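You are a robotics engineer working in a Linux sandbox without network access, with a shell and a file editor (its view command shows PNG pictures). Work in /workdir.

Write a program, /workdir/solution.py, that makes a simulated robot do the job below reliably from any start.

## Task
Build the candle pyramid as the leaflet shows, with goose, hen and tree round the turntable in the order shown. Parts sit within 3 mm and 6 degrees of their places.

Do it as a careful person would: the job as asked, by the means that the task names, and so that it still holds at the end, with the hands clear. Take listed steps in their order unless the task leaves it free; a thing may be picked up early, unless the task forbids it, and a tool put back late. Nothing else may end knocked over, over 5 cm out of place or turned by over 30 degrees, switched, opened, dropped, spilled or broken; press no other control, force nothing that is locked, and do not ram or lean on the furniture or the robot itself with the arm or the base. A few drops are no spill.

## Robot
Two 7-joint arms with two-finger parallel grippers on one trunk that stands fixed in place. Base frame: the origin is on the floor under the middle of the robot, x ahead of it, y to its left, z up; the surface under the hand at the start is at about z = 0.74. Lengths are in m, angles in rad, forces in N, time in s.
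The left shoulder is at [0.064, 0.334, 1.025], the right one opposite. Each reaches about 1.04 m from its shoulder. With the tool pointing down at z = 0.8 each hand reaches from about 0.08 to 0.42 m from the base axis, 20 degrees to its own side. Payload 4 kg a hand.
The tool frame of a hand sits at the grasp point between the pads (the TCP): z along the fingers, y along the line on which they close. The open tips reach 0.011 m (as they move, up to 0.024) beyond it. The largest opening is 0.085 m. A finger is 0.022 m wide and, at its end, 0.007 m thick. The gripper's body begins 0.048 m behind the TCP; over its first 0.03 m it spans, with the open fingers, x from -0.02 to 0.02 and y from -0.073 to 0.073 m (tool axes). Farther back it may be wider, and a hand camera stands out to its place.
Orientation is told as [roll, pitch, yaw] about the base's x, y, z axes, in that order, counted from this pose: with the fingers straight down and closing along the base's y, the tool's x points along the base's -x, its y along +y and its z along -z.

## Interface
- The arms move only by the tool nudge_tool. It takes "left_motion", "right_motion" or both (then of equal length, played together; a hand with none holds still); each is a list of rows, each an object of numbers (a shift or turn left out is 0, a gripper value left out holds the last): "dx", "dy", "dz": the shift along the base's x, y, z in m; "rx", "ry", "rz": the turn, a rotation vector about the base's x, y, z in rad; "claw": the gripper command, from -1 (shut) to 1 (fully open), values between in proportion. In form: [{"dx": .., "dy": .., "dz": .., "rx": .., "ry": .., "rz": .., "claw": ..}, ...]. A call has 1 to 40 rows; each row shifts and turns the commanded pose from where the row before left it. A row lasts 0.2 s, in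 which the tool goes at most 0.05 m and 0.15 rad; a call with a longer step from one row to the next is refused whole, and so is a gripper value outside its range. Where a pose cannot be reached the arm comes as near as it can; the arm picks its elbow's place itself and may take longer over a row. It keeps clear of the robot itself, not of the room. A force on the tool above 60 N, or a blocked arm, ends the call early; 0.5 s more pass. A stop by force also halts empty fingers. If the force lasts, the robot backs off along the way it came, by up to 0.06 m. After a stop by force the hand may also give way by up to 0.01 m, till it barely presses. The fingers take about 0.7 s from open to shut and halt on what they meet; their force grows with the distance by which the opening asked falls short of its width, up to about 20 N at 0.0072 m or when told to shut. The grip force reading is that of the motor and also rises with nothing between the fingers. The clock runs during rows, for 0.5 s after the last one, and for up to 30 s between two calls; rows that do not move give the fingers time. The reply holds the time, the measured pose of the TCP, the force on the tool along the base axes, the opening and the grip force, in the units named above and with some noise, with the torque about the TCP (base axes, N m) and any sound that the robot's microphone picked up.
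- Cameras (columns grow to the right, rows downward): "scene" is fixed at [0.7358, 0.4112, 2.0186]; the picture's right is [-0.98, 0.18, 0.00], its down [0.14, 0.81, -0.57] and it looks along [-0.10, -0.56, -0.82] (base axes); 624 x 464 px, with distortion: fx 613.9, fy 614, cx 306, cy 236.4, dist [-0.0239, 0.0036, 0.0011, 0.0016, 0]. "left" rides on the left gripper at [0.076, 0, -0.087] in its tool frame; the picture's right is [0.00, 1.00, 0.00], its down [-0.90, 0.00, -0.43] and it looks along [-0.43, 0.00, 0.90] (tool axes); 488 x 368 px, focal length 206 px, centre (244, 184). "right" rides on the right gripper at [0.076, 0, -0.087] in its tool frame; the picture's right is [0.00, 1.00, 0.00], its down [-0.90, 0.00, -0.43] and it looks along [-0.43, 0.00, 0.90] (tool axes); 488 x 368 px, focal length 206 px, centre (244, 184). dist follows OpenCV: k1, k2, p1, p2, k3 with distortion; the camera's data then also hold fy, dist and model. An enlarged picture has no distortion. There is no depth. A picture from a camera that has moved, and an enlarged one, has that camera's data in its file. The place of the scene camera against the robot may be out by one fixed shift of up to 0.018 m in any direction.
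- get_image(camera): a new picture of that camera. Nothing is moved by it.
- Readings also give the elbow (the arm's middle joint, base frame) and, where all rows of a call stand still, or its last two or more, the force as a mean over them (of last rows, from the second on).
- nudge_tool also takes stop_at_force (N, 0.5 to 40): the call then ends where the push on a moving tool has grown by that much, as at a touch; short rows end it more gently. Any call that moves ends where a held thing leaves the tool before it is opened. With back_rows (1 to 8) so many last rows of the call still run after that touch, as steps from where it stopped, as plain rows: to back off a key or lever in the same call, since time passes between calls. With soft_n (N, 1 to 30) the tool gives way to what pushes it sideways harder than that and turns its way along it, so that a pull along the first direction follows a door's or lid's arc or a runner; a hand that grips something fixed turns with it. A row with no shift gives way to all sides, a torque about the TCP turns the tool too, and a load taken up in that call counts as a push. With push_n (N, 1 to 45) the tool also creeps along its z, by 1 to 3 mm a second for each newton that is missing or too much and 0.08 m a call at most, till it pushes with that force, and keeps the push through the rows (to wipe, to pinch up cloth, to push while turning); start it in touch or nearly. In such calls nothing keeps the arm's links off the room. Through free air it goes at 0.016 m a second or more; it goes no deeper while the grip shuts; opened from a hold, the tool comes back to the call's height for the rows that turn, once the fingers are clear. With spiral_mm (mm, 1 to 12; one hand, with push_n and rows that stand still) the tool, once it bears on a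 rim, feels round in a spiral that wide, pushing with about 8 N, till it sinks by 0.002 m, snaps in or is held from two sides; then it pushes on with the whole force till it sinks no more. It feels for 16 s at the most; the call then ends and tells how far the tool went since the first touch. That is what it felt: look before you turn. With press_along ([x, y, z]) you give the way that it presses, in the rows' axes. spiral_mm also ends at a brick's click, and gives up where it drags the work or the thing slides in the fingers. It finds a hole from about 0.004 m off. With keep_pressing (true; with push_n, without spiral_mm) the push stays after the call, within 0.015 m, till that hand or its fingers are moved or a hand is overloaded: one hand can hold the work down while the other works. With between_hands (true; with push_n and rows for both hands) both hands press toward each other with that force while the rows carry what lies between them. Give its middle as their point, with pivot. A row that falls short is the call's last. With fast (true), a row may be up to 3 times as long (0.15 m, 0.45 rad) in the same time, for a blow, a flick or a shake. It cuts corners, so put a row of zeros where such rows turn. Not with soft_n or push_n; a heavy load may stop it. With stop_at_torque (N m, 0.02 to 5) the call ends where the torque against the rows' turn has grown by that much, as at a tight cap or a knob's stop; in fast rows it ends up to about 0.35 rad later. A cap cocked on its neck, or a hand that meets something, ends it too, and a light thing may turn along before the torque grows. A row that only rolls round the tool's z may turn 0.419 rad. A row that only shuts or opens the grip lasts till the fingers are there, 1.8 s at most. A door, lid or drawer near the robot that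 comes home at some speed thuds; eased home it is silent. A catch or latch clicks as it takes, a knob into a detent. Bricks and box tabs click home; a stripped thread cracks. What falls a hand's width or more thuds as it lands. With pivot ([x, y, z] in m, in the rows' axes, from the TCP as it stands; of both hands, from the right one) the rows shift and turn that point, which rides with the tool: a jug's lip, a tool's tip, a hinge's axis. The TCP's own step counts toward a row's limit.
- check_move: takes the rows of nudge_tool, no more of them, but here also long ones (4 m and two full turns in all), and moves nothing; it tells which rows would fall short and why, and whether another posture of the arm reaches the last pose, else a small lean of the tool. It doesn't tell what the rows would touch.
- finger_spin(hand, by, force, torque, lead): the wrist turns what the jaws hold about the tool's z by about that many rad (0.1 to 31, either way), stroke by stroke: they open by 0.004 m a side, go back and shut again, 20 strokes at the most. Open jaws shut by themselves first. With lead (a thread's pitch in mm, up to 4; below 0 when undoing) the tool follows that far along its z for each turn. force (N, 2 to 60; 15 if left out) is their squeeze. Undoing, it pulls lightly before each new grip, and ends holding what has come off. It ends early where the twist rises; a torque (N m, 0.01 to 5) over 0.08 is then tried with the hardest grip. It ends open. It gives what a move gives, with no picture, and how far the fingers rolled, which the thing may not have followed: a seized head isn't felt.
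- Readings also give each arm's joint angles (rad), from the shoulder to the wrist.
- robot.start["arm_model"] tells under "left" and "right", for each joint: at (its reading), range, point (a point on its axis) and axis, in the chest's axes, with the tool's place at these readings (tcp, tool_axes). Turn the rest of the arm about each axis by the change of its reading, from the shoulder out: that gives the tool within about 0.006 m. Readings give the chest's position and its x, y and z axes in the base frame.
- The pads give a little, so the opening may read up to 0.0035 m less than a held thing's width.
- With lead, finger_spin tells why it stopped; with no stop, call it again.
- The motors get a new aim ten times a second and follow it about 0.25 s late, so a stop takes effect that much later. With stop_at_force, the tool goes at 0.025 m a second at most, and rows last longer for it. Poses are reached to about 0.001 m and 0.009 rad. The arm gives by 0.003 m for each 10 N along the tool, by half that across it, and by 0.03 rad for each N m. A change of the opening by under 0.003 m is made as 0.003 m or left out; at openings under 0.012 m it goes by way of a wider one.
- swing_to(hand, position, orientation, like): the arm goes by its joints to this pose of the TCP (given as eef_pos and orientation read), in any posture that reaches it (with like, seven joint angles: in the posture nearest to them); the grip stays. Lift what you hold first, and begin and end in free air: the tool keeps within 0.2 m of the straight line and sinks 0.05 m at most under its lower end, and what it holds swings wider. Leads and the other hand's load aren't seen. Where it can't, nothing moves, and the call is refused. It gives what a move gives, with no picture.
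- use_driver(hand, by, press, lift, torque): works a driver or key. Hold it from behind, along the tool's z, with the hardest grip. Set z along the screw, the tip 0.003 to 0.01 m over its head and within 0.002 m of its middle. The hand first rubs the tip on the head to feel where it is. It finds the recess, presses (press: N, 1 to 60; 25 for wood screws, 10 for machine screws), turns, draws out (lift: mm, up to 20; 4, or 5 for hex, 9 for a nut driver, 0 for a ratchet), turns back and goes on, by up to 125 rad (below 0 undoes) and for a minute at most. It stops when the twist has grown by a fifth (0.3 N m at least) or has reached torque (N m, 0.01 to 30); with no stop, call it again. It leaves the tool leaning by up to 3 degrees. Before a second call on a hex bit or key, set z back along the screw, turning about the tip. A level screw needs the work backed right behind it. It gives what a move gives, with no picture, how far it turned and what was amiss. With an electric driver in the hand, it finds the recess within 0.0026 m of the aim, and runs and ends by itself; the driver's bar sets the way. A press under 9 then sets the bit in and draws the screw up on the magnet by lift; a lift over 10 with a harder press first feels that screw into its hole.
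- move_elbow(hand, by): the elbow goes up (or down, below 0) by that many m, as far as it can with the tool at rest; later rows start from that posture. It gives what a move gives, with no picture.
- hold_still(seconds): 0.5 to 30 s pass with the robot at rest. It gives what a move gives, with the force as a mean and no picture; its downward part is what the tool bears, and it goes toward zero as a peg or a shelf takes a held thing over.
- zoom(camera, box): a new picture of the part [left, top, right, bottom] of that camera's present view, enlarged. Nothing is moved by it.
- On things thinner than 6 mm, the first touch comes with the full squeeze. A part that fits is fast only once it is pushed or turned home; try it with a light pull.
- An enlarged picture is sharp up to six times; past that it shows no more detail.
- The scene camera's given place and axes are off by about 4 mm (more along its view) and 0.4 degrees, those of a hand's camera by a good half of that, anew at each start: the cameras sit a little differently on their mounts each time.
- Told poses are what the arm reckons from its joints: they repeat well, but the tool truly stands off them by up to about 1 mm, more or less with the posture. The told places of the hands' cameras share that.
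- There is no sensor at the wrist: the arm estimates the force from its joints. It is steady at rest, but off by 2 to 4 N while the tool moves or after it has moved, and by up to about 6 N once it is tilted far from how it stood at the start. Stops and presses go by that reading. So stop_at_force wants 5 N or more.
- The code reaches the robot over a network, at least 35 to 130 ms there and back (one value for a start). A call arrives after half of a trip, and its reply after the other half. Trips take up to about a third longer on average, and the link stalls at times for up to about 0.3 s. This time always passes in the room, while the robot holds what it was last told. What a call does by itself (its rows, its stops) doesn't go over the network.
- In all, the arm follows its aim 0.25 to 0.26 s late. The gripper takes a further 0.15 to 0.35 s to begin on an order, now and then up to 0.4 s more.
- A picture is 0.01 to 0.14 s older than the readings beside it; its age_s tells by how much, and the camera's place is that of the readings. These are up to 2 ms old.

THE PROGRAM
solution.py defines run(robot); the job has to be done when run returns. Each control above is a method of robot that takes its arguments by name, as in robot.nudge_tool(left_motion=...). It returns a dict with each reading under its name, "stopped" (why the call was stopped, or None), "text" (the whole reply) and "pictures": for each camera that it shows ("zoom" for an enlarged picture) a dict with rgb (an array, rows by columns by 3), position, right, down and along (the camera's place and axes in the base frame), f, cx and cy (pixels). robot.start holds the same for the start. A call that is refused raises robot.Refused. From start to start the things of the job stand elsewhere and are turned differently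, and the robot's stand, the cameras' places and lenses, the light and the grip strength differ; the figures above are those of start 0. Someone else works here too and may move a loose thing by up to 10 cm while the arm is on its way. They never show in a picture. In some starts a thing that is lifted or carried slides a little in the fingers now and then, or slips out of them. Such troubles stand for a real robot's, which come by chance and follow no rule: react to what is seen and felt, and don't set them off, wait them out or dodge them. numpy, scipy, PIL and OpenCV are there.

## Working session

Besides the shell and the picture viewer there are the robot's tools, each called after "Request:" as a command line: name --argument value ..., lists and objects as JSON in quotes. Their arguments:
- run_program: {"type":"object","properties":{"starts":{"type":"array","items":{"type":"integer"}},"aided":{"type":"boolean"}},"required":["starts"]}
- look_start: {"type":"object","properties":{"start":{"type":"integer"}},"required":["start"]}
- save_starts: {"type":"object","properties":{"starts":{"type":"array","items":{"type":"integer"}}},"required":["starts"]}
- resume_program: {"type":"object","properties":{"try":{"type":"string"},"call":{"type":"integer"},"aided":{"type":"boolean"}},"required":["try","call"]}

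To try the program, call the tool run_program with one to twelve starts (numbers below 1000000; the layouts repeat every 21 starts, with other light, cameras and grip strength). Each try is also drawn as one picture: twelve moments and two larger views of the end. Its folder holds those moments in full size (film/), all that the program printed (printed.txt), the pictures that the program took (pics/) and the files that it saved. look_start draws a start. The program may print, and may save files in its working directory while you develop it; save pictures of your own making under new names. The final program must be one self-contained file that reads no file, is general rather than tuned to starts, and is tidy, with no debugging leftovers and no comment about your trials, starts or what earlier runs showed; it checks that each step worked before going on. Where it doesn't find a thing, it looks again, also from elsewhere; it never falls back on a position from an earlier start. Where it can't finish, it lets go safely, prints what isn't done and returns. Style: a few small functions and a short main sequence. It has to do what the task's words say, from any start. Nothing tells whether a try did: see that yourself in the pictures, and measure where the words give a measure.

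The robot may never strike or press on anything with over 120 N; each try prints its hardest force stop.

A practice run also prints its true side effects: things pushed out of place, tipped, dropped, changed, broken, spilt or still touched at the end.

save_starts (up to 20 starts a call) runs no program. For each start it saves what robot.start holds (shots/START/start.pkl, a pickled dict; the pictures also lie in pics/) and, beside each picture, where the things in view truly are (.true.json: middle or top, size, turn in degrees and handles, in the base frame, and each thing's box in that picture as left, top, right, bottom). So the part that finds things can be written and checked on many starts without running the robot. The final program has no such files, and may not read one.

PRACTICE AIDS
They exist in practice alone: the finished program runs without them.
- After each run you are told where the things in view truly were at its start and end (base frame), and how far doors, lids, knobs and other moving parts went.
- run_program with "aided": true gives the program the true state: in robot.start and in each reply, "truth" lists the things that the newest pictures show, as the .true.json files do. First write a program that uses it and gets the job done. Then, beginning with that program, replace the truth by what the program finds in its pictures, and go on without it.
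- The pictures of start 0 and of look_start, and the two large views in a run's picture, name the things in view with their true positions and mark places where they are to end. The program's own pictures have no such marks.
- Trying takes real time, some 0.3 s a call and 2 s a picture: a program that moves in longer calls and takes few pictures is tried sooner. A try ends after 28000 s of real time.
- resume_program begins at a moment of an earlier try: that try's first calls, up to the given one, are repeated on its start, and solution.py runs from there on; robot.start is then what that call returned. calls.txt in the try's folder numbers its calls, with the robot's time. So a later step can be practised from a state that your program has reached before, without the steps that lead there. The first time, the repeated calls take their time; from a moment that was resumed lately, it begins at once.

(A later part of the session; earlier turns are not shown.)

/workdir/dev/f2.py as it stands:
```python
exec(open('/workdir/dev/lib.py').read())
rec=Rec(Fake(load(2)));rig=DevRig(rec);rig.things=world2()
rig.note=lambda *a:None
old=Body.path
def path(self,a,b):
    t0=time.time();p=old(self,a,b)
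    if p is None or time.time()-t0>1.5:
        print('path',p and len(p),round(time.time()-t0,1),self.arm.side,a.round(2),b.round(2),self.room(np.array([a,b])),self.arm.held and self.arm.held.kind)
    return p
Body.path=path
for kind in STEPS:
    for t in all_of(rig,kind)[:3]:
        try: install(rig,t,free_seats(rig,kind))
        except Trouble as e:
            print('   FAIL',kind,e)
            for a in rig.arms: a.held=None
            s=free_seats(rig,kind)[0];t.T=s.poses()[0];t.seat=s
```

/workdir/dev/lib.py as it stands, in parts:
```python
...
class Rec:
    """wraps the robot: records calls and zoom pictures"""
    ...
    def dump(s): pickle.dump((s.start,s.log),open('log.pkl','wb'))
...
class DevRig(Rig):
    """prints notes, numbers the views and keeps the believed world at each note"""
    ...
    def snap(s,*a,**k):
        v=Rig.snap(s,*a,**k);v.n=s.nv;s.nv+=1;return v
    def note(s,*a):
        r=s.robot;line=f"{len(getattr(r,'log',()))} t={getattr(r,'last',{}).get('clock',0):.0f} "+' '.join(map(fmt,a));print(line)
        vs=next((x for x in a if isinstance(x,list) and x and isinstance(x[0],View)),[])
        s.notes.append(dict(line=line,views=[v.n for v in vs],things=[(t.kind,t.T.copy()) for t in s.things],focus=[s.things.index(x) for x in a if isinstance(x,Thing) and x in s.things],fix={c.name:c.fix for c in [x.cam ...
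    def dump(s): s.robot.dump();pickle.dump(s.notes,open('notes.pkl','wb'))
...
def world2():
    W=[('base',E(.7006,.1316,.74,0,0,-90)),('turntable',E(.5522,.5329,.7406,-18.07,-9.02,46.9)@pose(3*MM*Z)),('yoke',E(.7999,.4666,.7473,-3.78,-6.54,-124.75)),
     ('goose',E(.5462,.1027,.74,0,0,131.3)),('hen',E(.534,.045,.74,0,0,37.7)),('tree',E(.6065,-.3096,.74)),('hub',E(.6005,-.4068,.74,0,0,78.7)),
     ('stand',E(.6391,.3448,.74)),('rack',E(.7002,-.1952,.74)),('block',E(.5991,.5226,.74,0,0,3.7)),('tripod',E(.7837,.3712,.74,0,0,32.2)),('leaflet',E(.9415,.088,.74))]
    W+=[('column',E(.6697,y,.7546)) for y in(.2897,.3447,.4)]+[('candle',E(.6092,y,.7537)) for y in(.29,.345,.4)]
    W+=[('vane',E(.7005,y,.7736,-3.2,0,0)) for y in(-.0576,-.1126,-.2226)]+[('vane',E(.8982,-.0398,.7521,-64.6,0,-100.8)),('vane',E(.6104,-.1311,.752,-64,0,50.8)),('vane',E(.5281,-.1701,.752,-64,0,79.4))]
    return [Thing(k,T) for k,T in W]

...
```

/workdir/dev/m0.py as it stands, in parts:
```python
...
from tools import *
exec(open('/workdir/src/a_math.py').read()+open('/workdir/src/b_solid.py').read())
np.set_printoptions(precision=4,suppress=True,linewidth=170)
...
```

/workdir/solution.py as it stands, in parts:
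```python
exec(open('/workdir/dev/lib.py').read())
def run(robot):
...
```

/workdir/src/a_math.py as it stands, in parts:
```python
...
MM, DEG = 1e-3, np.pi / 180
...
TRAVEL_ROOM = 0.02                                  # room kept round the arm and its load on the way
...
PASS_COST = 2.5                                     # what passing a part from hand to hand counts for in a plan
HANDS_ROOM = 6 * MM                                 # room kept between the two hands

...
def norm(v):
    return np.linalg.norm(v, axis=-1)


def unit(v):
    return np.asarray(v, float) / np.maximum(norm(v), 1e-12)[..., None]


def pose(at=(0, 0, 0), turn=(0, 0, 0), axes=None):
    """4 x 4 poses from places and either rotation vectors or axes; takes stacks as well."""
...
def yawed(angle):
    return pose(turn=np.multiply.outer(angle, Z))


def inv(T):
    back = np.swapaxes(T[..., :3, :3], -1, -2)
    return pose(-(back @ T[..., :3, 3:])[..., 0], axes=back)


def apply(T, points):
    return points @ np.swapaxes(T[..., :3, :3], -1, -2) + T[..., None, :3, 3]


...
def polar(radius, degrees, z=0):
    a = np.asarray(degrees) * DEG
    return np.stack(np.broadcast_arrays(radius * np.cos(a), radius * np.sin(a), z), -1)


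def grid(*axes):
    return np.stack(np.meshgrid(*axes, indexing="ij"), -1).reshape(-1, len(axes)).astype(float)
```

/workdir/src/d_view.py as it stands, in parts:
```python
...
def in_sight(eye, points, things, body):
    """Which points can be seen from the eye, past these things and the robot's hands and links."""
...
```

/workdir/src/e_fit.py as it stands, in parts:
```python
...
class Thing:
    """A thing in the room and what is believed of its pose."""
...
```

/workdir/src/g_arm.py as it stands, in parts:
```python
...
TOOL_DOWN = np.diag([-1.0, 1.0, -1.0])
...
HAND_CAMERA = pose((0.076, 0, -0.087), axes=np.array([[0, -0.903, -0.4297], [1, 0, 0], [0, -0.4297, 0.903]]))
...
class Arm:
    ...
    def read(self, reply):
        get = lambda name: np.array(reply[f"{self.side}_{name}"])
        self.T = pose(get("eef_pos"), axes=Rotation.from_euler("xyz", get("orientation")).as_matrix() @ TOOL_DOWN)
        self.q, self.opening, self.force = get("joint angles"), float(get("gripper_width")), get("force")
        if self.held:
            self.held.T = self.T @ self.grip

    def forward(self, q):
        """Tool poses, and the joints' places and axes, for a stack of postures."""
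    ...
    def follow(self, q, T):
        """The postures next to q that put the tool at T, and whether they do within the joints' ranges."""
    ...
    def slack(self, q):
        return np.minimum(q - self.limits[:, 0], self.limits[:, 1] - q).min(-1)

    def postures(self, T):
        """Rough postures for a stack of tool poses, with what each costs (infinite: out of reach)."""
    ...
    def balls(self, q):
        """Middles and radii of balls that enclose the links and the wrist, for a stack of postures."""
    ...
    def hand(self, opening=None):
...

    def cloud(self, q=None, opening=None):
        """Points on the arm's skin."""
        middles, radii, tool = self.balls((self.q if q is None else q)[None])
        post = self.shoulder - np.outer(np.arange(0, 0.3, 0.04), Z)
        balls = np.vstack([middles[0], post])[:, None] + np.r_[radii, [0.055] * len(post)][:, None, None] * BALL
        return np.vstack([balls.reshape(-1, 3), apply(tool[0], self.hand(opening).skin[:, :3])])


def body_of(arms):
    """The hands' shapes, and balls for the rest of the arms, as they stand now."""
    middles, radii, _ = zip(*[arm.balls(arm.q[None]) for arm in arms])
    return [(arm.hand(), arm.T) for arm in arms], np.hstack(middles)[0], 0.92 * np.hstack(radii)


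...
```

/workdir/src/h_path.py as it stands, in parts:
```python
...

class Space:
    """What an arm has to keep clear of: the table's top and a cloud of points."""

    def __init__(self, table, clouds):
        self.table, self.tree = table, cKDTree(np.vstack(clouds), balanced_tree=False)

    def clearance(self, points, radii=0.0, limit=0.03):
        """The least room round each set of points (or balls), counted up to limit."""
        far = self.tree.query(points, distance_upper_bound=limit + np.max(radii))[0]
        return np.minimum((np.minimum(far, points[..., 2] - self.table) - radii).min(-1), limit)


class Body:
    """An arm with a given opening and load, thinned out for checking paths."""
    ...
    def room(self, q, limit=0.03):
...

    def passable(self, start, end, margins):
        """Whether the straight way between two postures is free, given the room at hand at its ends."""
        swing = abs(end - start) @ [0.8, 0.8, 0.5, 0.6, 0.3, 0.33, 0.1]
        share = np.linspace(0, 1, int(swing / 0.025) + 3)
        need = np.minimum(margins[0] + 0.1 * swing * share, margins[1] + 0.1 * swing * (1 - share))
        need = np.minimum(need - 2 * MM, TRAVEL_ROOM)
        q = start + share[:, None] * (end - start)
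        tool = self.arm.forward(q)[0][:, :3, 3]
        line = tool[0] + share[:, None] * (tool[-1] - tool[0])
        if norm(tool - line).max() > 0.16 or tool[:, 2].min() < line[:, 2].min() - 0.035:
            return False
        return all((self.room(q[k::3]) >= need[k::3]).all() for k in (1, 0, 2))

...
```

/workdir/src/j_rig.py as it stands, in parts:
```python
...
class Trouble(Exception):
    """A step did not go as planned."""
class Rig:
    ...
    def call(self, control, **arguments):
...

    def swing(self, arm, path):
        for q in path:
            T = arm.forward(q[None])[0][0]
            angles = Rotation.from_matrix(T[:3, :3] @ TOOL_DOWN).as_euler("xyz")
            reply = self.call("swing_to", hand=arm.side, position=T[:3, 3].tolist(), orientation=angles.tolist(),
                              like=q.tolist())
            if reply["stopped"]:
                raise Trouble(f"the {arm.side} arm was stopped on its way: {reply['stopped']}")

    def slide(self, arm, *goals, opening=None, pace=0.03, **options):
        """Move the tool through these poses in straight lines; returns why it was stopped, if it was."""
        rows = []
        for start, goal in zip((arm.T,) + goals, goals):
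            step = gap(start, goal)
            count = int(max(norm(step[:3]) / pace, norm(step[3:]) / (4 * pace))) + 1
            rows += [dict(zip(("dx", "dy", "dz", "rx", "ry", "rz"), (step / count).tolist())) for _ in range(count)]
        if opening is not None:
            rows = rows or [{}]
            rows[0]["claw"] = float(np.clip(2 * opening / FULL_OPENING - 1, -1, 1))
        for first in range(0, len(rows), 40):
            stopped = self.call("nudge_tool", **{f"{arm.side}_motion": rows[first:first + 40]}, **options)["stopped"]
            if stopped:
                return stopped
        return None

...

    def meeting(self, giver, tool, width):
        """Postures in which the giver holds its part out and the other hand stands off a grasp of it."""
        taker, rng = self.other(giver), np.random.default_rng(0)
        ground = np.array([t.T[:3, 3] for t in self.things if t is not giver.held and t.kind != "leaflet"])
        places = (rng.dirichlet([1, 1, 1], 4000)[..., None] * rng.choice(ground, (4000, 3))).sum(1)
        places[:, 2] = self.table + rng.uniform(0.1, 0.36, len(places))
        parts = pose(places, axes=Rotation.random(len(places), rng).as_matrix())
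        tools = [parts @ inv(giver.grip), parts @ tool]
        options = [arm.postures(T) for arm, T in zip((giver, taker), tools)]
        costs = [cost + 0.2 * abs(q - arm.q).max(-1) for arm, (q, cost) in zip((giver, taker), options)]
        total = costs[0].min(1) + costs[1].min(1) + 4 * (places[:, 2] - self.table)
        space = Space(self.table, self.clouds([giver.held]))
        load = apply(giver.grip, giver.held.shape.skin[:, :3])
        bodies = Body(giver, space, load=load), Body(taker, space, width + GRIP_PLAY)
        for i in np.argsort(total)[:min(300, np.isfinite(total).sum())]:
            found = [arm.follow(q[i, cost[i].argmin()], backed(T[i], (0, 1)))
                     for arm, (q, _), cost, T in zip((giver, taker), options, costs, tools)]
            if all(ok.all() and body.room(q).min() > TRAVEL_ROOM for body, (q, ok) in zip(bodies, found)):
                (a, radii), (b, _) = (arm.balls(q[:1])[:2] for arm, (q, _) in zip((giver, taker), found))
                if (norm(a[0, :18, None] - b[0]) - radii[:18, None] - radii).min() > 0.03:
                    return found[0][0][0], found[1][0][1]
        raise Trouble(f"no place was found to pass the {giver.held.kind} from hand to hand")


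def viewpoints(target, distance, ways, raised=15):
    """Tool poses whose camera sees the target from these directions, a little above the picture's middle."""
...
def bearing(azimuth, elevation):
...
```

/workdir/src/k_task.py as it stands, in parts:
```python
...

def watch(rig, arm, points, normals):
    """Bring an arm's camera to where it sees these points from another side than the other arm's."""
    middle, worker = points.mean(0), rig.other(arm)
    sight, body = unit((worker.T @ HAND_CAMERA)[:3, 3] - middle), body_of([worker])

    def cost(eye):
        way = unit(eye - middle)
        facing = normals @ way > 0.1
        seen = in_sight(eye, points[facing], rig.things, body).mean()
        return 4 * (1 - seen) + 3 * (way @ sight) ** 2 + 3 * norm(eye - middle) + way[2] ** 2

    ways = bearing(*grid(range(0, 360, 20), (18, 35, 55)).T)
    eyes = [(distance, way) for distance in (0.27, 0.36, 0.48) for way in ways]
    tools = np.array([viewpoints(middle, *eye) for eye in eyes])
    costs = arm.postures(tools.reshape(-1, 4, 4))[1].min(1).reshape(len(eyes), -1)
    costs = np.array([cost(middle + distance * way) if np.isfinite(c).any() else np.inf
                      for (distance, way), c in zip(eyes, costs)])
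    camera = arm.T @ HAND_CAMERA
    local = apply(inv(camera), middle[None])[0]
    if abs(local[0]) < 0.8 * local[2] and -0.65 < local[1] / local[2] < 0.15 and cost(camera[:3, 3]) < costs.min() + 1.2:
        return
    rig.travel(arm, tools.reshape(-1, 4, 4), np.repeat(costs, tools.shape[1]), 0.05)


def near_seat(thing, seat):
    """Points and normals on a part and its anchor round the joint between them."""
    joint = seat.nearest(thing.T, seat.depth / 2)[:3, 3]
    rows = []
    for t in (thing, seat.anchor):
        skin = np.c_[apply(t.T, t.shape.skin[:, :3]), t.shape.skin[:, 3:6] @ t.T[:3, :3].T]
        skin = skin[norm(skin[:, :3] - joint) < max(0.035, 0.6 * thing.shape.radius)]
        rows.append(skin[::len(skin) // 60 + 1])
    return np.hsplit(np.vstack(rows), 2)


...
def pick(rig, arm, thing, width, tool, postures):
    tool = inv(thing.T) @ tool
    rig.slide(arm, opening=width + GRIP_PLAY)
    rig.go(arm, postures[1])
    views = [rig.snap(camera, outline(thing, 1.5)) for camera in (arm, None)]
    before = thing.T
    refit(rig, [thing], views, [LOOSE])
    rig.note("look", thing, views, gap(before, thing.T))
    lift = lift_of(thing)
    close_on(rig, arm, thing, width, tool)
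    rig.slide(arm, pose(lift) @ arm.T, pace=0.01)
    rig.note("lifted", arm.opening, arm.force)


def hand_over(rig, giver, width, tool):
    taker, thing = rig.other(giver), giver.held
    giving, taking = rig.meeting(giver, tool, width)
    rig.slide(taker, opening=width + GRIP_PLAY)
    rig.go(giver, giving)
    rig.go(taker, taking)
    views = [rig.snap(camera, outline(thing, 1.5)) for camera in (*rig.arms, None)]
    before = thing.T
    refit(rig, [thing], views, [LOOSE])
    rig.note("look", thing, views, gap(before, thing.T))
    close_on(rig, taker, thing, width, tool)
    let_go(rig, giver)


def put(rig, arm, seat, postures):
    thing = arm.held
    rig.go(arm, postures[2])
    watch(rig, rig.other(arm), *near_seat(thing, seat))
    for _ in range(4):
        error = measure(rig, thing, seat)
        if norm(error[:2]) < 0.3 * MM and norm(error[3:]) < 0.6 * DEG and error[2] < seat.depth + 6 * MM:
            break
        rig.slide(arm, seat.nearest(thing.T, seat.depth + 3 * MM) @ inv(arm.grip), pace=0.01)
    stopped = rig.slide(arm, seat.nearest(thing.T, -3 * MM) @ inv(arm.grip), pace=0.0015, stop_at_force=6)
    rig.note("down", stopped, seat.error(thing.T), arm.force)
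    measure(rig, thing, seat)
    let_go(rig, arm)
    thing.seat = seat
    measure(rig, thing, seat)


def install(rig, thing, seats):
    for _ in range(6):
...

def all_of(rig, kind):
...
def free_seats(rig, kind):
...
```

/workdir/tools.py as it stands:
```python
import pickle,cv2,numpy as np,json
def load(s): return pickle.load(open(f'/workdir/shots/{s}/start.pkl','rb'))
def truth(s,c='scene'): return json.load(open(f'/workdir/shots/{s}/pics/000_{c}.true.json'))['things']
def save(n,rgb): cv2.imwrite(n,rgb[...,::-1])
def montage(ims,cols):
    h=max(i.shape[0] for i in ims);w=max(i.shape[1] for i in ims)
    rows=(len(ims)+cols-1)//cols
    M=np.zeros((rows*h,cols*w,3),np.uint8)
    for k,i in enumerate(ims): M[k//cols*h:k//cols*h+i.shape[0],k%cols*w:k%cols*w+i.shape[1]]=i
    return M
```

```bash
cd /workdir; python - <<'EOF'
p='/workdir/src/h_path.py';s=open(p).read()
a=s.index("    def passable(")
s=s[:a]+'''    def waypoints(self, ends, rng):
        """Postures drawn back from either end, the same with the other end's wrist, and blends of them."""
        steps = [[0, 0, 0.04], [0, 0, 0.1], [0, 0, 0.18], [-0.05, 0, 0.04], [-0.1, 0, 0.1], [-0.15, 0, 0.2]]
        nodes = []
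        for q, far, T in zip(ends, ends[::-1], self.arm.forward(ends)[0]):
            out = unit((T[:3, 3] - self.arm.shoulder) * [1, 1, 0])
            tools = np.vstack([pose(np.array(steps) @ [out, np.cross(Z, out), Z]) @ T, T @ pose(np.outer((-0.04, -0.1), Z))])
            drawn, ok = self.arm.follow(q, tools)
            drawn = np.vstack([drawn[ok], q - np.outer((0.2, 0.45, 0.8), np.eye(7)[1])])
            nodes += [drawn, np.where(np.arange(7) < 4, drawn, far)]
        nodes = np.vstack(nodes)
        a, b = rng.choice(nodes, (2, 50))
        blends = a + rng.uniform(0, 1, (50, 1)) * (b - a) + rng.normal(size=a.shape) * rng.uniform(0, 0.4, (50, 1))
        return np.vstack([nodes, blends])

    def path(self, start, goal):
        """Postures that lead from start to goal by straight swings, or None."""
        rng, ends = np.random.default_rng(0), np.array([start, goal])
        margins = self.room(ends) - 2 * MM

        def free(q):
            need = np.minimum((margins + 0.04 * abs(q[:, None] - ends) @ LEVERS).min(1), TRAVEL_ROOM)
            return (self.room(q) >= need) & (self.arm.slack(q) > min(0.1, *self.arm.slack(ends)) - 0.01)

        def passable(a, b):
            q = np.linspace(a, b, int(abs(b - a) @ LEVERS / 0.025) + 5)
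            return all(free(q[k::4]).all() for k in (1, 3, 2, 0))

        if passable(start, goal):
            return [goal]
        nodes, known = ends, {(0, 1): False}
        for _ in range(3):
            fresh = self.waypoints(ends, rng)[0 if nodes is ends else -50:]
            nodes = np.vstack([nodes, fresh[free(fresh)]])
            cost = abs(nodes[:, None] - nodes).max(2) + 0.2 * norm(nodes[:, None] - nodes) + 0.5
            for _ in range(120):
                for (a, b), ok in known.items():
                    cost[a, b] = cost[b, a] = cost[a, b] if ok else np.inf
                total, before = dijkstra(cost, indices=0, return_predecessors=True)
                if np.isinf(total[1]):
                    break
                route = [1]
                while route[0]:
                    route.insert(0, before[route[0]])
                for edge in zip(route, route[1:]):
                    if not known.setdefault(edge, known.get(edge) or passable(*nodes[list(edge)])):
                        break
                else:
                    return list(nodes[route[1:]])
        return None
'''
s=s.replace("class Space:","LEVERS = np.array([0.8, 0.8, 0.5, 0.6, 0.3, 0.33, 0.1])     # about how far a joint's turn of 1 rad takes the hand\n\n\nclass Space:")
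open(p,'w').write(s)

p='/workdir/src/j_rig.py';s=open(p).read()
a=s.index("    def swing(");b=s.index("    def slide(")
s=s[:a]+'''    def swing(self, arm, path):
        """Go through these postures, in swings short enough to keep the tool near a straight line."""
        for q in path:
            tools = arm.forward(np.linspace(arm.q, q, 21))[0]
            way, T = tools[:, :3, 3], tools[-1]
            if norm(way - np.linspace(way[0], way[-1], 21)).max() > 0.15 or way[:, 2].min() < way[[0, -1], 2].min() - 0.03:
                self.swing(arm, [(arm.q + q) / 2, q])
                continue
            angles = Rotation.from_matrix(T[:3, :3] @ TOOL_DOWN).as_euler("xyz")
            reply = self.call("swing_to", hand=arm.side, position=T[:3, 3].tolist(), orientation=angles.tolist(),
                              like=q.tolist())
            if reply["stopped"]:
                raise Trouble(f"the {arm.side} arm was stopped on its way: {reply['stopped']}")

'''+s[b:]
a=s.index("    def go(");b=s.index("    def meeting(")
s=s[:a]+'''    def in_the_way(self, arm, cloud):
        return Body(arm, Space(-1, [cloud])).room(arm.q[None], ARMS_ROOM + MM)[0] < ARMS_ROOM

    def go(self, arm, goal, onward=()):
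        """Swing an arm to a posture; the other arm, if it is free, makes way for that and for the onward ones."""
        other, taken = self.other(arm), np.vstack([arm.cloud(q) for q in (goal, *onward)])
        path = None if not other.held and self.in_the_way(other, taken) else self.body(arm).path(arm.q, goal)
        if not path and not other.held:
            self.park(other, taken)
            path = self.body(arm).path(arm.q, goal)
        if not path:
            raise Trouble(f"no way was found for the {arm.side} arm")
        self.swing(arm, path)

    def travel(self, arm, tools, costs=0.0, taken=None):
        """Take the tool to the best of these poses that it can get to and that is clear of the taken space."""
        body = self.body(arm)
        q, cost = arm.postures(tools)
        cost = cost + np.reshape(costs, (-1, 1)) + 0.4 * abs(q - arm.q).max(-1)
        order = np.argsort(cost, axis=None)[:min(2400, np.isfinite(cost).sum())]
        kept = Body(arm, Space(-1, [self.other(arm).cloud() if taken is None else taken]))
        tries = 0
        for batch in np.array_split(order, len(order) // 24 + 1) if len(order) else ():
            goals, ok = arm.follow(q.reshape(-1, 7)[batch], tools[batch // q.shape[1]])
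            ok &= (body.room(goals) > TRAVEL_ROOM) & (kept.room(goals, ARMS_ROOM + MM) > ARMS_ROOM)
            if ok.any():
                if path := body.path(arm.q, goals[ok][0]):
                    return self.swing(arm, path)
                if (tries := tries + 1) > 3:
                    break
        raise Trouble(f"no way was found for the {arm.side} arm")

    def park(self, arm, taken=None):
        """Draw an arm back to its own side, high over the table's near edge."""
        side = np.sign(arm.shoulder[1])
        places = arm.shoulder + polar(0.42, side * np.array([10, 35, 60]), 0.02)
        turns = pose(turn=np.outer((0, -0.6), Y))[:, None] @ yawed(np.arange(0, 360, 30) * DEG)
        self.travel(arm, pose(places[:, None, None], axes=turns[..., :3, :3] @ TOOL_DOWN).reshape(-1, 4, 4), 0, taken)

'''+s[b:]
s=s.replace("return found[0][0][0], found[1][0][1]","return found[0][0][0], found[1][0]")
open(p,'w').write(s)

p='/workdir/src/a_math.py';s=open(p).read()
s=s.replace("HANDS_ROOM =","ARMS_ROOM = 0.05                                    # room that an idle arm leaves for the working one\nHANDS_ROOM =")
open(p,'w').write(s)
p='/workdir/src/g_arm.py';s=open(p).read()
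s=s.replace('''def body_of(arms):
    """The hands' shapes, and balls for the rest of the arms, as they stand now."""
    middles, radii, _ = zip(*[arm.balls(arm.q[None]) for arm in arms])
    return [(arm.hand(), arm.T) for arm in arms], np.hstack(middles)[0], 0.92 * np.hstack(radii)
''','''def body_of(arms, q=None):
    """The hands' shapes, and balls for the rest of the arms, as they stand now (or would in posture q)."""
    middles, radii, tools = zip(*[arm.balls((arm.q if q is None else q)[None]) for arm in arms])
    return [(arm.hand(), T[0]) for arm, T in zip(arms, tools)], np.hstack(middles)[0], 0.92 * np.hstack(radii)
''')
s=s.replace('''        return np.vstack([balls.reshape(-1, 3), apply(tool[0], self.hand(opening).skin[:, :3])])''','''        load = [apply(tool[0] @ self.grip, self.held.shape.skin[:, :3])] if self.held else []
        return np.vstack([balls.reshape(-1, 3), apply(tool[0], self.hand().skin[:, :3])] + load)''').replace("def cloud(self, q=None, opening=None):","def cloud(self, q=None):").replace('"""Points on the arm\'s skin."""','"""Points on the skin of the arm and its load."""')
open(p,'w').write(s)

p='/workdir/src/k_task.py';s=open(p).read()
a=s.index("def watch(");b=s.index("def near_seat(")
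s=s[:a]+'''def watch(rig, worker, postures, seat):
    """Bring the other arm's camera to where it will see a part over its seat, from another side than the worker's."""
    arm, tool = rig.other(worker), worker.forward(postures[:1])[0][0]
    part = Thing(worker.held.kind, pose(seat.depth * seat.anchor.T[:3, 2]) @ tool @ worker.grip)
    points, normals = near_seat(part, seat)
    middle, things = points.mean(0), [part] + [t for t in rig.things if t is not worker.held]
    sight, body = unit((tool @ HAND_CAMERA)[:3, 3] - middle), body_of([worker], postures[0])
    taken = np.vstack([worker.cloud(q) for q in postures])

    def cost(eye):
        way = unit(eye - middle)
        seen = in_sight(eye, points[normals @ way > 0.1], things, body).mean()
        return 4 * (1 - seen) + 3 * (way @ sight) ** 2 + 3 * norm(eye - middle) + way[2] ** 2

    ways = bearing(*grid(range(0, 360, 20), (18, 35, 55)).T)
    eyes = [(distance, way) for distance in (0.27, 0.36, 0.48) for way in ways]
    tools = np.array([viewpoints(middle, *eye) for eye in eyes])
    costs = arm.postures(tools.reshape(-1, 4, 4))[1].min(1).reshape(len(eyes), -1)
    costs = np.array([cost(middle + distance * way) if np.isfinite(c).any() else np.inf
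                      for (distance, way), c in zip(eyes, costs)])
    camera = arm.T @ HAND_CAMERA
    x, y, z = apply(inv(camera), middle[None])[0]
    framed = abs(x) < 0.8 * z and -0.65 * z < y < 0.15 * z
    if not framed or cost(camera[:3, 3]) > costs.min() + 1.2 or rig.in_the_way(arm, taken):
        rig.travel(arm, tools.reshape(-1, 4, 4), np.repeat(costs, tools.shape[1]), taken)


'''+s[b:]
s=s.replace('''    rig.go(arm, postures[2])
    watch(rig, rig.other(arm), *near_seat(thing, seat))
''','''    watch(rig, arm, postures, seat)
    rig.go(arm, postures[2])
    watch(rig, arm, postures, seat)
''')
s=s.replace("rig.go(arm, postures[1])","rig.go(arm, postures[1], postures[::2])")
s=s.replace('''    rig.go(giver, giving)
    rig.go(taker, taking)''','''    rig.go(giver, giving)
    rig.go(taker, taking[1])''')
open(p,'w').write(s)
EOF
time python dev/f2.py
```

```text
path 3 1.5 left [ 1.01  1.17  0.44  0.75  2.63 -0.79 -1.91] [ 0.06  0.98  0.01  0.98  2.59 -1.1  -0.54] [0.0276 0.0116] tree
path 2 2.5 right [-0.09  1.36 -0.41  0.68 -0.75  1.29  1.43] [ 0.57  1.07 -0.04  0.97 -0.83  0.64  1.29] [0.03   0.0194] None
path 2 1.7 right [-0.27  1.17 -0.43  1.58 -1.16  0.98  1.07] [ 0.69  1.06 -0.05  1.06 -0.87  0.5   1.28] [0.03   0.0202] None
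path 3 3.0 right [ 0.76  1.15  0.04  0.87 -0.83  0.58  1.14] [ 0.25  1.07  0.02  0.98 -0.94  0.9   1.61] [0.0177 0.018 ] candle
path 3 7.8 right [ 0.42  1.28  0.    0.3   0.05  1.59 -0.42] [ 0.77  1.23  0.    1.29  0.22 -0.99  1.86] [0.0145 0.0233] vane
path 3 2.0 left [-0.67  1.56 -0.56  2.14 -1.73  1.51 -1.34] [ 0.84  0.96  0.    1.37 -1.9  -0.55 -1.88] [0.0162 0.03  ] None
real	0m55.650s
user	0m56.083s
sys	0m0.227s
```

```bash
cd /workdir; cat > dev/p1.py <<'EOF'
exec(open('/workdir/dev/lib.py').read())
import traceback
def run(robot):
    rec=Rec(robot);rig=DevRig(rec);rig.things=world2();B=all_of(rig,'base')[0]
    try:
        V=[]
        for arm in rig.arms:
            X=B.T[:3,3]+[0,0,.03];az=np.degrees(np.arctan2(*(arm.shoulder-X)[[1,0]]))
            for dist,daz,el,ra in [(.33,0,72,5),(.27,50,48,20),(.27,-50,48,20)]:
                try: rig.travel(arm,viewpoints(X,dist,bearing(az+daz,el),ra));V.append(rig.snap(arm,X+.14*BALL))
                except Trouble as e: print(e)
            if arm.side=='left': rig.park(arm)
        rig.park(arm);V.append(rig.snap(None,X+.3*BALL))
        fit([B],V[-1:],[np.repeat([1e-4,1e-3],3)],rig.things,reach=20*MM,calibrate=True)
        for r in(10,3): fit([B],V,[np.array([.01,.01,.0003,.001,.001,.05])],rig.things,reach=r*MM,calibrate=True)
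        rig.note('calib',B,V,*[gap(np.eye(4),c.fix) for c in [a.camera for a in rig.arms]+[rig.scene]])
        for kind in STEPS:
            for t in all_of(rig,kind):
                try: install(rig,t,free_seats(rig,kind))
                except Trouble as e:
                    print('FAIL',kind,e);return
    except Exception: traceback.print_exc(file=sys.stdout)
    finally: rig.dump()
EOF
cp dev/p1.py solution.py
```

```text
(no output)
```

Request:
run_program --starts '[2,23,44]' --aided true

```text
start 2: the program ran to its end; ended at 95 s after 61 calls; force stops 0; side effects: pyr goose is still touched; picture: runs/009_start2/film.png
truly, at the start (base frame, m): pyramid base middle [0.702, 0.131, 0.764], turned -90.0 degrees; turned column middle [0.67, 0.4, 0.82], turned -90.0 degrees; pyramid candle middle [0.61, 0.4, 0.791], turned -90.0 degrees; turned column middle [0.67, 0.345, 0.82], turned -90.0 degrees; pyramid candle middle [0.61, 0.345, 0.791], turned -90.0 degrees; turned column middle [0.67, 0.29, 0.82], turned -90.0 degrees; pyramid candle middle [0.61, 0.29, 0.791], turned -90.0 degrees; pyramid turntable middle [0.525, 0.542, 0.82], turned -133.0 degrees; wooden goose middle [0.548, 0.101, 0.765], turned 132.0 degrees; wooden hen middle [0.533, 0.043, 0.759], turned 38.0 degrees; wooden apple tree middle [0.607, -0.311, 0.765], turned 72.0 degrees; pyramid yoke middle [0.818, 0.456, 0.751], turned -125.0 degrees; vane hub middle [0.601, -0.408, 0.767], turned 79.0 degrees; pyramid vane middle [0.752, -0.059, 0.772], turned 0.0 degrees; pyramid vane middle [0.752, -0.114, 0.772], turned 0.0 degrees; pyramid vane middle [0.888, -0.09, 0.751], turned -101.0 degrees
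truly, at the end (base frame, m): pyramid base middle [0.702, 0.131, 0.764], turned -90.0 degrees; turned column middle [0.67, 0.4, 0.82], turned -90.0 degrees; pyramid candle middle [0.61, 0.4, 0.791], turned -90.0 degrees; turned column middle [0.67, 0.345, 0.82], turned -90.0 degrees; pyramid candle middle [0.61, 0.345, 0.791], turned -90.0 degrees; turned column middle [0.67, 0.29, 0.82], turned -90.0 degrees; pyramid candle middle [0.61, 0.29, 0.791], turned -90.0 degrees; pyramid turntable middle [0.702, 0.131, 0.853], turned 105.0 degrees; wooden goose middle [0.569, 0.147, 0.834], turned 165.0 degrees; wooden hen middle [0.533, 0.043, 0.759], turned 38.0 degrees; wooden apple tree middle [0.607, -0.311, 0.765], turned 72.0 degrees; pyramid yoke middle [0.818, 0.456, 0.751], turned -125.0 degrees; vane hub middle [0.601, -0.408, 0.767], turned 79.0 degrees; pyramid vane middle [0.752, -0.059, 0.772], turned 0.0 degrees; pyramid vane middle [0.752, -0.114, 0.772], turned 0.0 degrees; pyramid vane middle [0.888, -0.09, 0.751], turned -101.0 degrees
17 t=29 calib base(0.83) v0,1,2,3,4,5,6 [1.9 0.7 1.4 | -0.1 -0.0 -0.1] [-0.6 -3.3 3.3 | 0.0 -0.1 -0.2] [-10.0 4.4 3.1 | -0.0 0.1 0.2]
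17 t=29 plan turntable(0.00) 0.2459 left [1] [0.008]
22 t=37 look turntable(0.78) v7,8 [0.2 0.5 -0.3 | -0.2 -0.2 0.2]
24 t=40 at grasp [0.3 0.2 0.6 | 0.2 -0.1 -0.1]
25 t=41 closed 0.0079 0.008 [ 0.1 -0.3  0.7]
26 t=42 lifted 0.0079 [ 1.   0.1 -0.9]
26 t=42 plan turntable(0.78) 0.11 left [46] [0.008]
32 t=54 measure turntable(0.66) base(0.82) v9,10,11 [-0.6 -0.5 35.6 | 0.2 0.4 -0.0]
36 t=56 measure turntable(0.64) base(0.82) v12,13,14 [0.1 0.1 17.3 | 0.2 -0.1 -0.0]
37 t=60 down None [0.1 0.6 -1.1 | 0.2 -0.1 0.0] [-0.6 -1.1  3.5]
40 t=60 measure turntable(0.68) base(0.80) v15,16,17 [0.0 0.4 -1.2 | 0.1 -0.2 -0.0]
46 t=63 measure turntable(0.73) base(0.80) v18,19,20 [0.2 0.4 -1.2 | -0.1 -0.1 0.0]
46 t=63 plan goose(0.00) 2.051 left [40] [0.0198]
53 t=80 look goose(0.65) v21,22 [-0.8 0.5 0.1 | -0.1 -0.2 -0.3]
55 t=83 at grasp [0.2 -0.3 0.0 | -0.3 0.2 -0.3]
56 t=84 closed 0.0163 0.0198 [-1.1 -2.8 -1.3]
57 t=85 lifted 0.0163 [ 0.4 -2.9 -2.6]
57 t=85 plan goose(0.65) 0.6058 left [96] [0.0198]
FAIL goose swing_to was refused: it found no way there; nothing moved

start 23: the program ran to its end; ended at 104 s after 72 calls; force stops 0; side effects: pyr goose is still touched; picture: runs/009_start23/film.png
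truly, at the start (base frame, m): pyramid base middle [0.702, 0.131, 0.764], turned -90.0 degrees; turned column middle [0.67, 0.4, 0.82], turned -90.0 degrees; pyramid candle middle [0.61, 0.4, 0.791], turned -90.0 degrees; turned column middle [0.67, 0.345, 0.82], turned -90.0 degrees; pyramid candle middle [0.61, 0.345, 0.791], turned -90.0 degrees; turned column middle [0.67, 0.29, 0.82], turned -90.0 degrees; pyramid candle middle [0.61, 0.29, 0.791], turned -90.0 degrees; pyramid turntable middle [0.525, 0.542, 0.82], turned -133.0 degrees; wooden goose middle [0.548, 0.101, 0.765], turned 132.0 degrees; wooden hen middle [0.533, 0.043, 0.759], turned 38.0 degrees; wooden apple tree middle [0.607, -0.311, 0.765], turned 72.0 degrees; pyramid yoke middle [0.818, 0.456, 0.751], turned -125.0 degrees; vane hub middle [0.601, -0.408, 0.767], turned 79.0 degrees; pyramid vane middle [0.752, -0.059, 0.772], turned 0.0 degrees; pyramid vane middle [0.752, -0.114, 0.772], turned 0.0 degrees; pyramid vane middle [0.888, -0.09, 0.751], turned -101.0 degrees
truly, at the end (base frame, m): pyramid base middle [0.702, 0.131, 0.764], turned -90.0 degrees; turned column middle [0.67, 0.4, 0.82], turned -90.0 degrees; pyramid candle middle [0.61, 0.4, 0.791], turned -90.0 degrees; turned column middle [0.67, 0.345, 0.82], turned -90.0 degrees; pyramid candle middle [0.61, 0.345, 0.791], turned -90.0 degrees; turned column middle [0.67, 0.29, 0.82], turned -90.0 degrees; pyramid candle middle [0.61, 0.29, 0.791], turned -90.0 degrees; pyramid turntable middle [0.702, 0.131, 0.853], turned -165.0 degrees; wooden goose middle [0.532, 0.104, 0.83], turned 126.0 degrees; wooden hen middle [0.533, 0.043, 0.759], turned 38.0 degrees; wooden apple tree middle [0.607, -0.311, 0.765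], turned 72.0 degrees; pyramid yoke middle [0.818, 0.456, 0.751], turned -125.0 degrees; vane hub middle [0.601, -0.408, 0.767], turned 79.0 degrees; pyramid vane middle [0.752, -0.059, 0.772], turned 0.0 degrees; pyramid vane middle [0.752, -0.114, 0.772], turned 0.0 degrees; pyramid vane middle [0.888, -0.09, 0.751], turned -101.0 degrees
18 t=31 calib base(0.81) v0,1,2,3,4,5,6 [1.5 2.6 -1.9 | 0.1 0.2 0.1] [1.8 1.5 0.4 | 0.1 0.2 0.2] [8.3 1.9 -5.5 | 0.0 0.1 0.1]
18 t=31 plan turntable(0.00) 0.2237 left [1] [0.008]
23 t=40 look turntable(0.55) v7,8 [1.1 1.1 -1.3 | 0.4 0.1 -0.1]
25 t=43 at grasp [0.2 0.3 0.0 | 0.1 -0.1 0.1]
26 t=44 closed 0.0075 0.008 [ 2.9  2.  -0.4]
27 t=45 lifted 0.0075 [ 3.5  1.4 -2.5]
27 t=45 plan turntable(0.55) 0.1192 left [46] [0.008]
34 t=58 measure turntable(0.57) base(0.62) v9,10,11 [0.5 0.5 35.4 | 0.1 0.2 -0.0]
38 t=60 measure turntable(0.60) base(0.62) v12,13,14 [-0.2 0.4 17.6 | 0.1 -0.1 -0.0]
42 t=62 measure turntable(0.60) base(0.63) v15,16,17 [0.5 -0.6 17.7 | 0.1 -0.1 0.0]
46 t=63 measure turntable(0.61) base(0.60) v18,19,20 [-0.9 0.4 16.6 | -0.4 0.3 -0.0]
48 t=68 down None [0.2 0.1 -1.2 | 0.0 -0.2 -0.0] [ 1.2 -0.2  1.7]
51 t=68 measure turntable(0.60) base(0.60) v21,22,23 [0.1 0.0 -1.1 | 0.0 -0.0 -0.0]
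57 t=71 measure turntable(0.44) base(0.61) v24,25,26 [0.0 -0.3 -5.1 | -0.1 0.1 0.0]
57 t=71 plan goose(0.00) 2.003 left [40] [0.0198]
65 t=91 look goose(0.39) v27,28 [0.8 -0.4 0.6 | 0.1 0.4 0.1]
67 t=94 at grasp [-0.2 -0.0 0.1 | 0.4 0.0 0.2]
68 t=95 closed 0.0164 0.0198 [ 0.9  3.1 -0.7]
69 t=96 lifted 0.0164 [ 1.9  1.8 -3.2]
69 t=96 plan goose(0.39) 0.6527 left [96] [0.0198]
FAIL goose swing_to was refused: it found no way there; nothing moved

start 44: the program ran to its end; ended at 338 s after 236 calls; force stops 0; side effects: pyr column is still touched; picture: runs/009_start44/film.png
truly, at the start (base frame, m): pyramid base middle [0.702, 0.131, 0.764], turned -90.0 degrees; turned column middle [0.67, 0.4, 0.82], turned -90.0 degrees; pyramid candle middle [0.61, 0.4, 0.791], turned -90.0 degrees; turned column middle [0.67, 0.345, 0.82], turned -90.0 degrees; pyramid candle middle [0.61, 0.345, 0.791], turned -90.0 degrees; turned column middle [0.67, 0.29, 0.82], turned -90.0 degrees; pyramid candle middle [0.61, 0.29, 0.791], turned -90.0 degrees; pyramid turntable middle [0.525, 0.542, 0.82], turned -133.0 degrees; wooden goose middle [0.548, 0.101, 0.765], turned 132.0 degrees; wooden hen middle [0.533, 0.043, 0.759], turned 38.0 degrees; wooden apple tree middle [0.607, -0.311, 0.765], turned 72.0 degrees; pyramid yoke middle [0.818, 0.456, 0.751], turned -125.0 degrees; vane hub middle [0.601, -0.408, 0.767], turned 79.0 degrees; pyramid vane middle [0.752, -0.059, 0.772], turned 0.0 degrees; pyramid vane middle [0.752, -0.114, 0.772], turned 0.0 degrees; pyramid vane middle [0.888, -0.09, 0.751], turned -101.0 degrees
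truly, at the end (base frame, m): pyramid base middle [0.702, 0.131, 0.764], turned -90.0 degrees; turned column middle [0.669, 0.401, 0.82], turned -90.0 degrees; pyramid candle middle [0.609, 0.4, 0.791], turned -90.0 degrees; turned column middle [0.669, 0.346, 0.855], turned -90.0 degrees; pyramid candle middle [0.609, 0.345, 0.791], turned -90.0 degrees; turned column middle [0.665, 0.195, 0.837], turned -105.0 degrees; pyramid candle middle [0.609, 0.29, 0.791], turned -90.0 degrees; pyramid turntable middle [0.701, 0.131, 0.853], turned 121.0 degrees; wooden goose middle [0.673, 0.148, 0.818], turned -120.0 degrees; wooden hen middle [0.7, 0.097, 0.812], turned -1.0 degrees; wooden apple tree middle [0.73, 0.148, 0.818], turned 72.0 degrees; pyramid yoke middle [0.818, 0.456, 0.751], turned -125.0 degrees; vane hub middle [0.601, -0.408, 0.767], turned 79.0 degrees; pyramid vane middle [0.752, -0.059, 0.772], turned 0.0 degrees; pyramid vane middle [0.752, -0.114, 0.772], turned 0.0 degrees; pyramid vane middle [0.888, -0.09, 0.751], turned -101.0 degrees
56,57 [-0.3 -0.3 6.8 | -0.1 0.1 0.4]
135 t=232 measure hen(0.71) turntable(0.67) v58,59,60 [-0.2 -0.1 6.8 | -0.1 0.1 0.0]
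136 t=235 down None [1.1 -0.6 -0.4 | -0.1 -0.0 0.1] [-3.1 -0.1  0.8]
139 t=235 measure hen(0.63) turntable(0.64) v61,62,63 [0.5 -0.0 0.7 | -2.9 -0.2 -0.5]
145 t=238 measure hen(0.40) turntable(0.65) v64,65,66 [-0.0 0.2 -0.9 | -3.4 0.3 -1.9]
145 t=238 plan tree(0.00) 0.4337 left [35] [0.0268]
151 t=251 look tree(0.95) v67,68 [0.9 -0.9 -0.1 | -0.4 0.2 0.6]
153 t=254 at grasp [0.6 -1.1 0.8 | 0.1 -0.3 0.2]
154 t=255 closed 0.0269 0.0268 [0.5 0.7 1.3]
155 t=256 lifted 0.0269 [ 0.4 -0.2 -1.8]
155 t=256 plan tree(0.95) 0.1208 left [62] [0.0268]
163 t=274 measure tree(0.87) turntable(0.67) v69,70,71 [-0.3 -0.6 25.9 | 0.0 -0.8 0.0]
167 t=276 measure tree(0.87) turntable(0.65) v72,73,74 [-0.1 0.3 6.7 | -0.1 -0.6 -0.0]
171 t=277 measure tree(0.86) turntable(0.67) v75,76,77 [0.1 0.4 7.7 | 0.3 0.3 -0.0]
175 t=278 measure tree(0.86) turntable(0.65) v78,79,80 [-0.1 -0.5 6.5 | -0.2 0.2 0.0]
177 t=281 down None [1.0 0.5 -0.9 | 0.0 -0.1 -0.0] [0.5 1.3 4.7]
180 t=281 measure tree(0.79) turntable(0.48) v81,82,83 [-0.2 0.2 0.1 | 1.0 -3.4 0.0]
186 t=285 measure tree(0.87) turntable(0.63) v84,85,86 [-2.0 -0.3 1.4 | 0.6 -3.3 0.0]
186 t=285 plan column(0.00) 0.3169 right [1] [0.0154]
193 t=301 look column(0.69) v87,88 [1.4 -0.0 -0.5 | -0.3 -0.0 -0.1]
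195 t=303 at grasp [0.5 0.6 0.7 | -0.0 -0.3 0.3]
196 t=304 closed 0.0145 0.0154 [-2.6  1.4  1.5]
197 t=306 lifted 0.0145 [-1.8  2.  -0.1]
197 t=306 plan column(0.69) 0.04623 right [50] [0.0154]
203 t=312 measure column(0.67) base(0.77) v89,90,91 [-1.5 0.8 35.5 | -0.2 -0.2 0.0]
207 t=314 measure column(0.68) base(0.77) v92,93,94 [0.3 -0.7 14.4 | -0.4 -0.3 -0.0]
211 t=315 measure column(0.69) base(0.76) v95,96,97 [0.4 -0.2 16.3 | -0.0 -0.0 0.0]
215 t=316 measure column(0.69) base(0.76) v98,99,100 [-0.5 0.7 14.4 | -0.0 -0.0 -0.0]
217 t=320 down None [0.5 0.1 0.1 | -0.1 -0.1 -0.0] [-3.9  0.9  5.5]
220 t=320 measure column(0.69) base(0.75) v101,102,103 [0.4 0.1 0.0 | 0.1 -0.1 0.0]
226 t=324 measure column(0.66) base(0.75) v104,105,106 [0.6 -0.0 -0.1 | -0.3 -0.2 0.0]
226 t=324 plan column(0.00) 0.2826 right [1] [0.0154]
232 t=333 look column(0.71) v107,108 [1.1 0.7 0.4 | -0.3 -0.1 0.1]
234 t=335 at grasp [0.7 0.2 0.7 | 0.1 -0.0 -0.2]
235 t=337 closed 0.0147 0.0154 [-0.6  1.   3.9]
236 t=338 lifted 0.0147 [-0.4  0.9  1.9]
236 t=338 plan column(0.71) 0.1293 right [50] [0.0154]
FAIL column no way was found for the left arm
```

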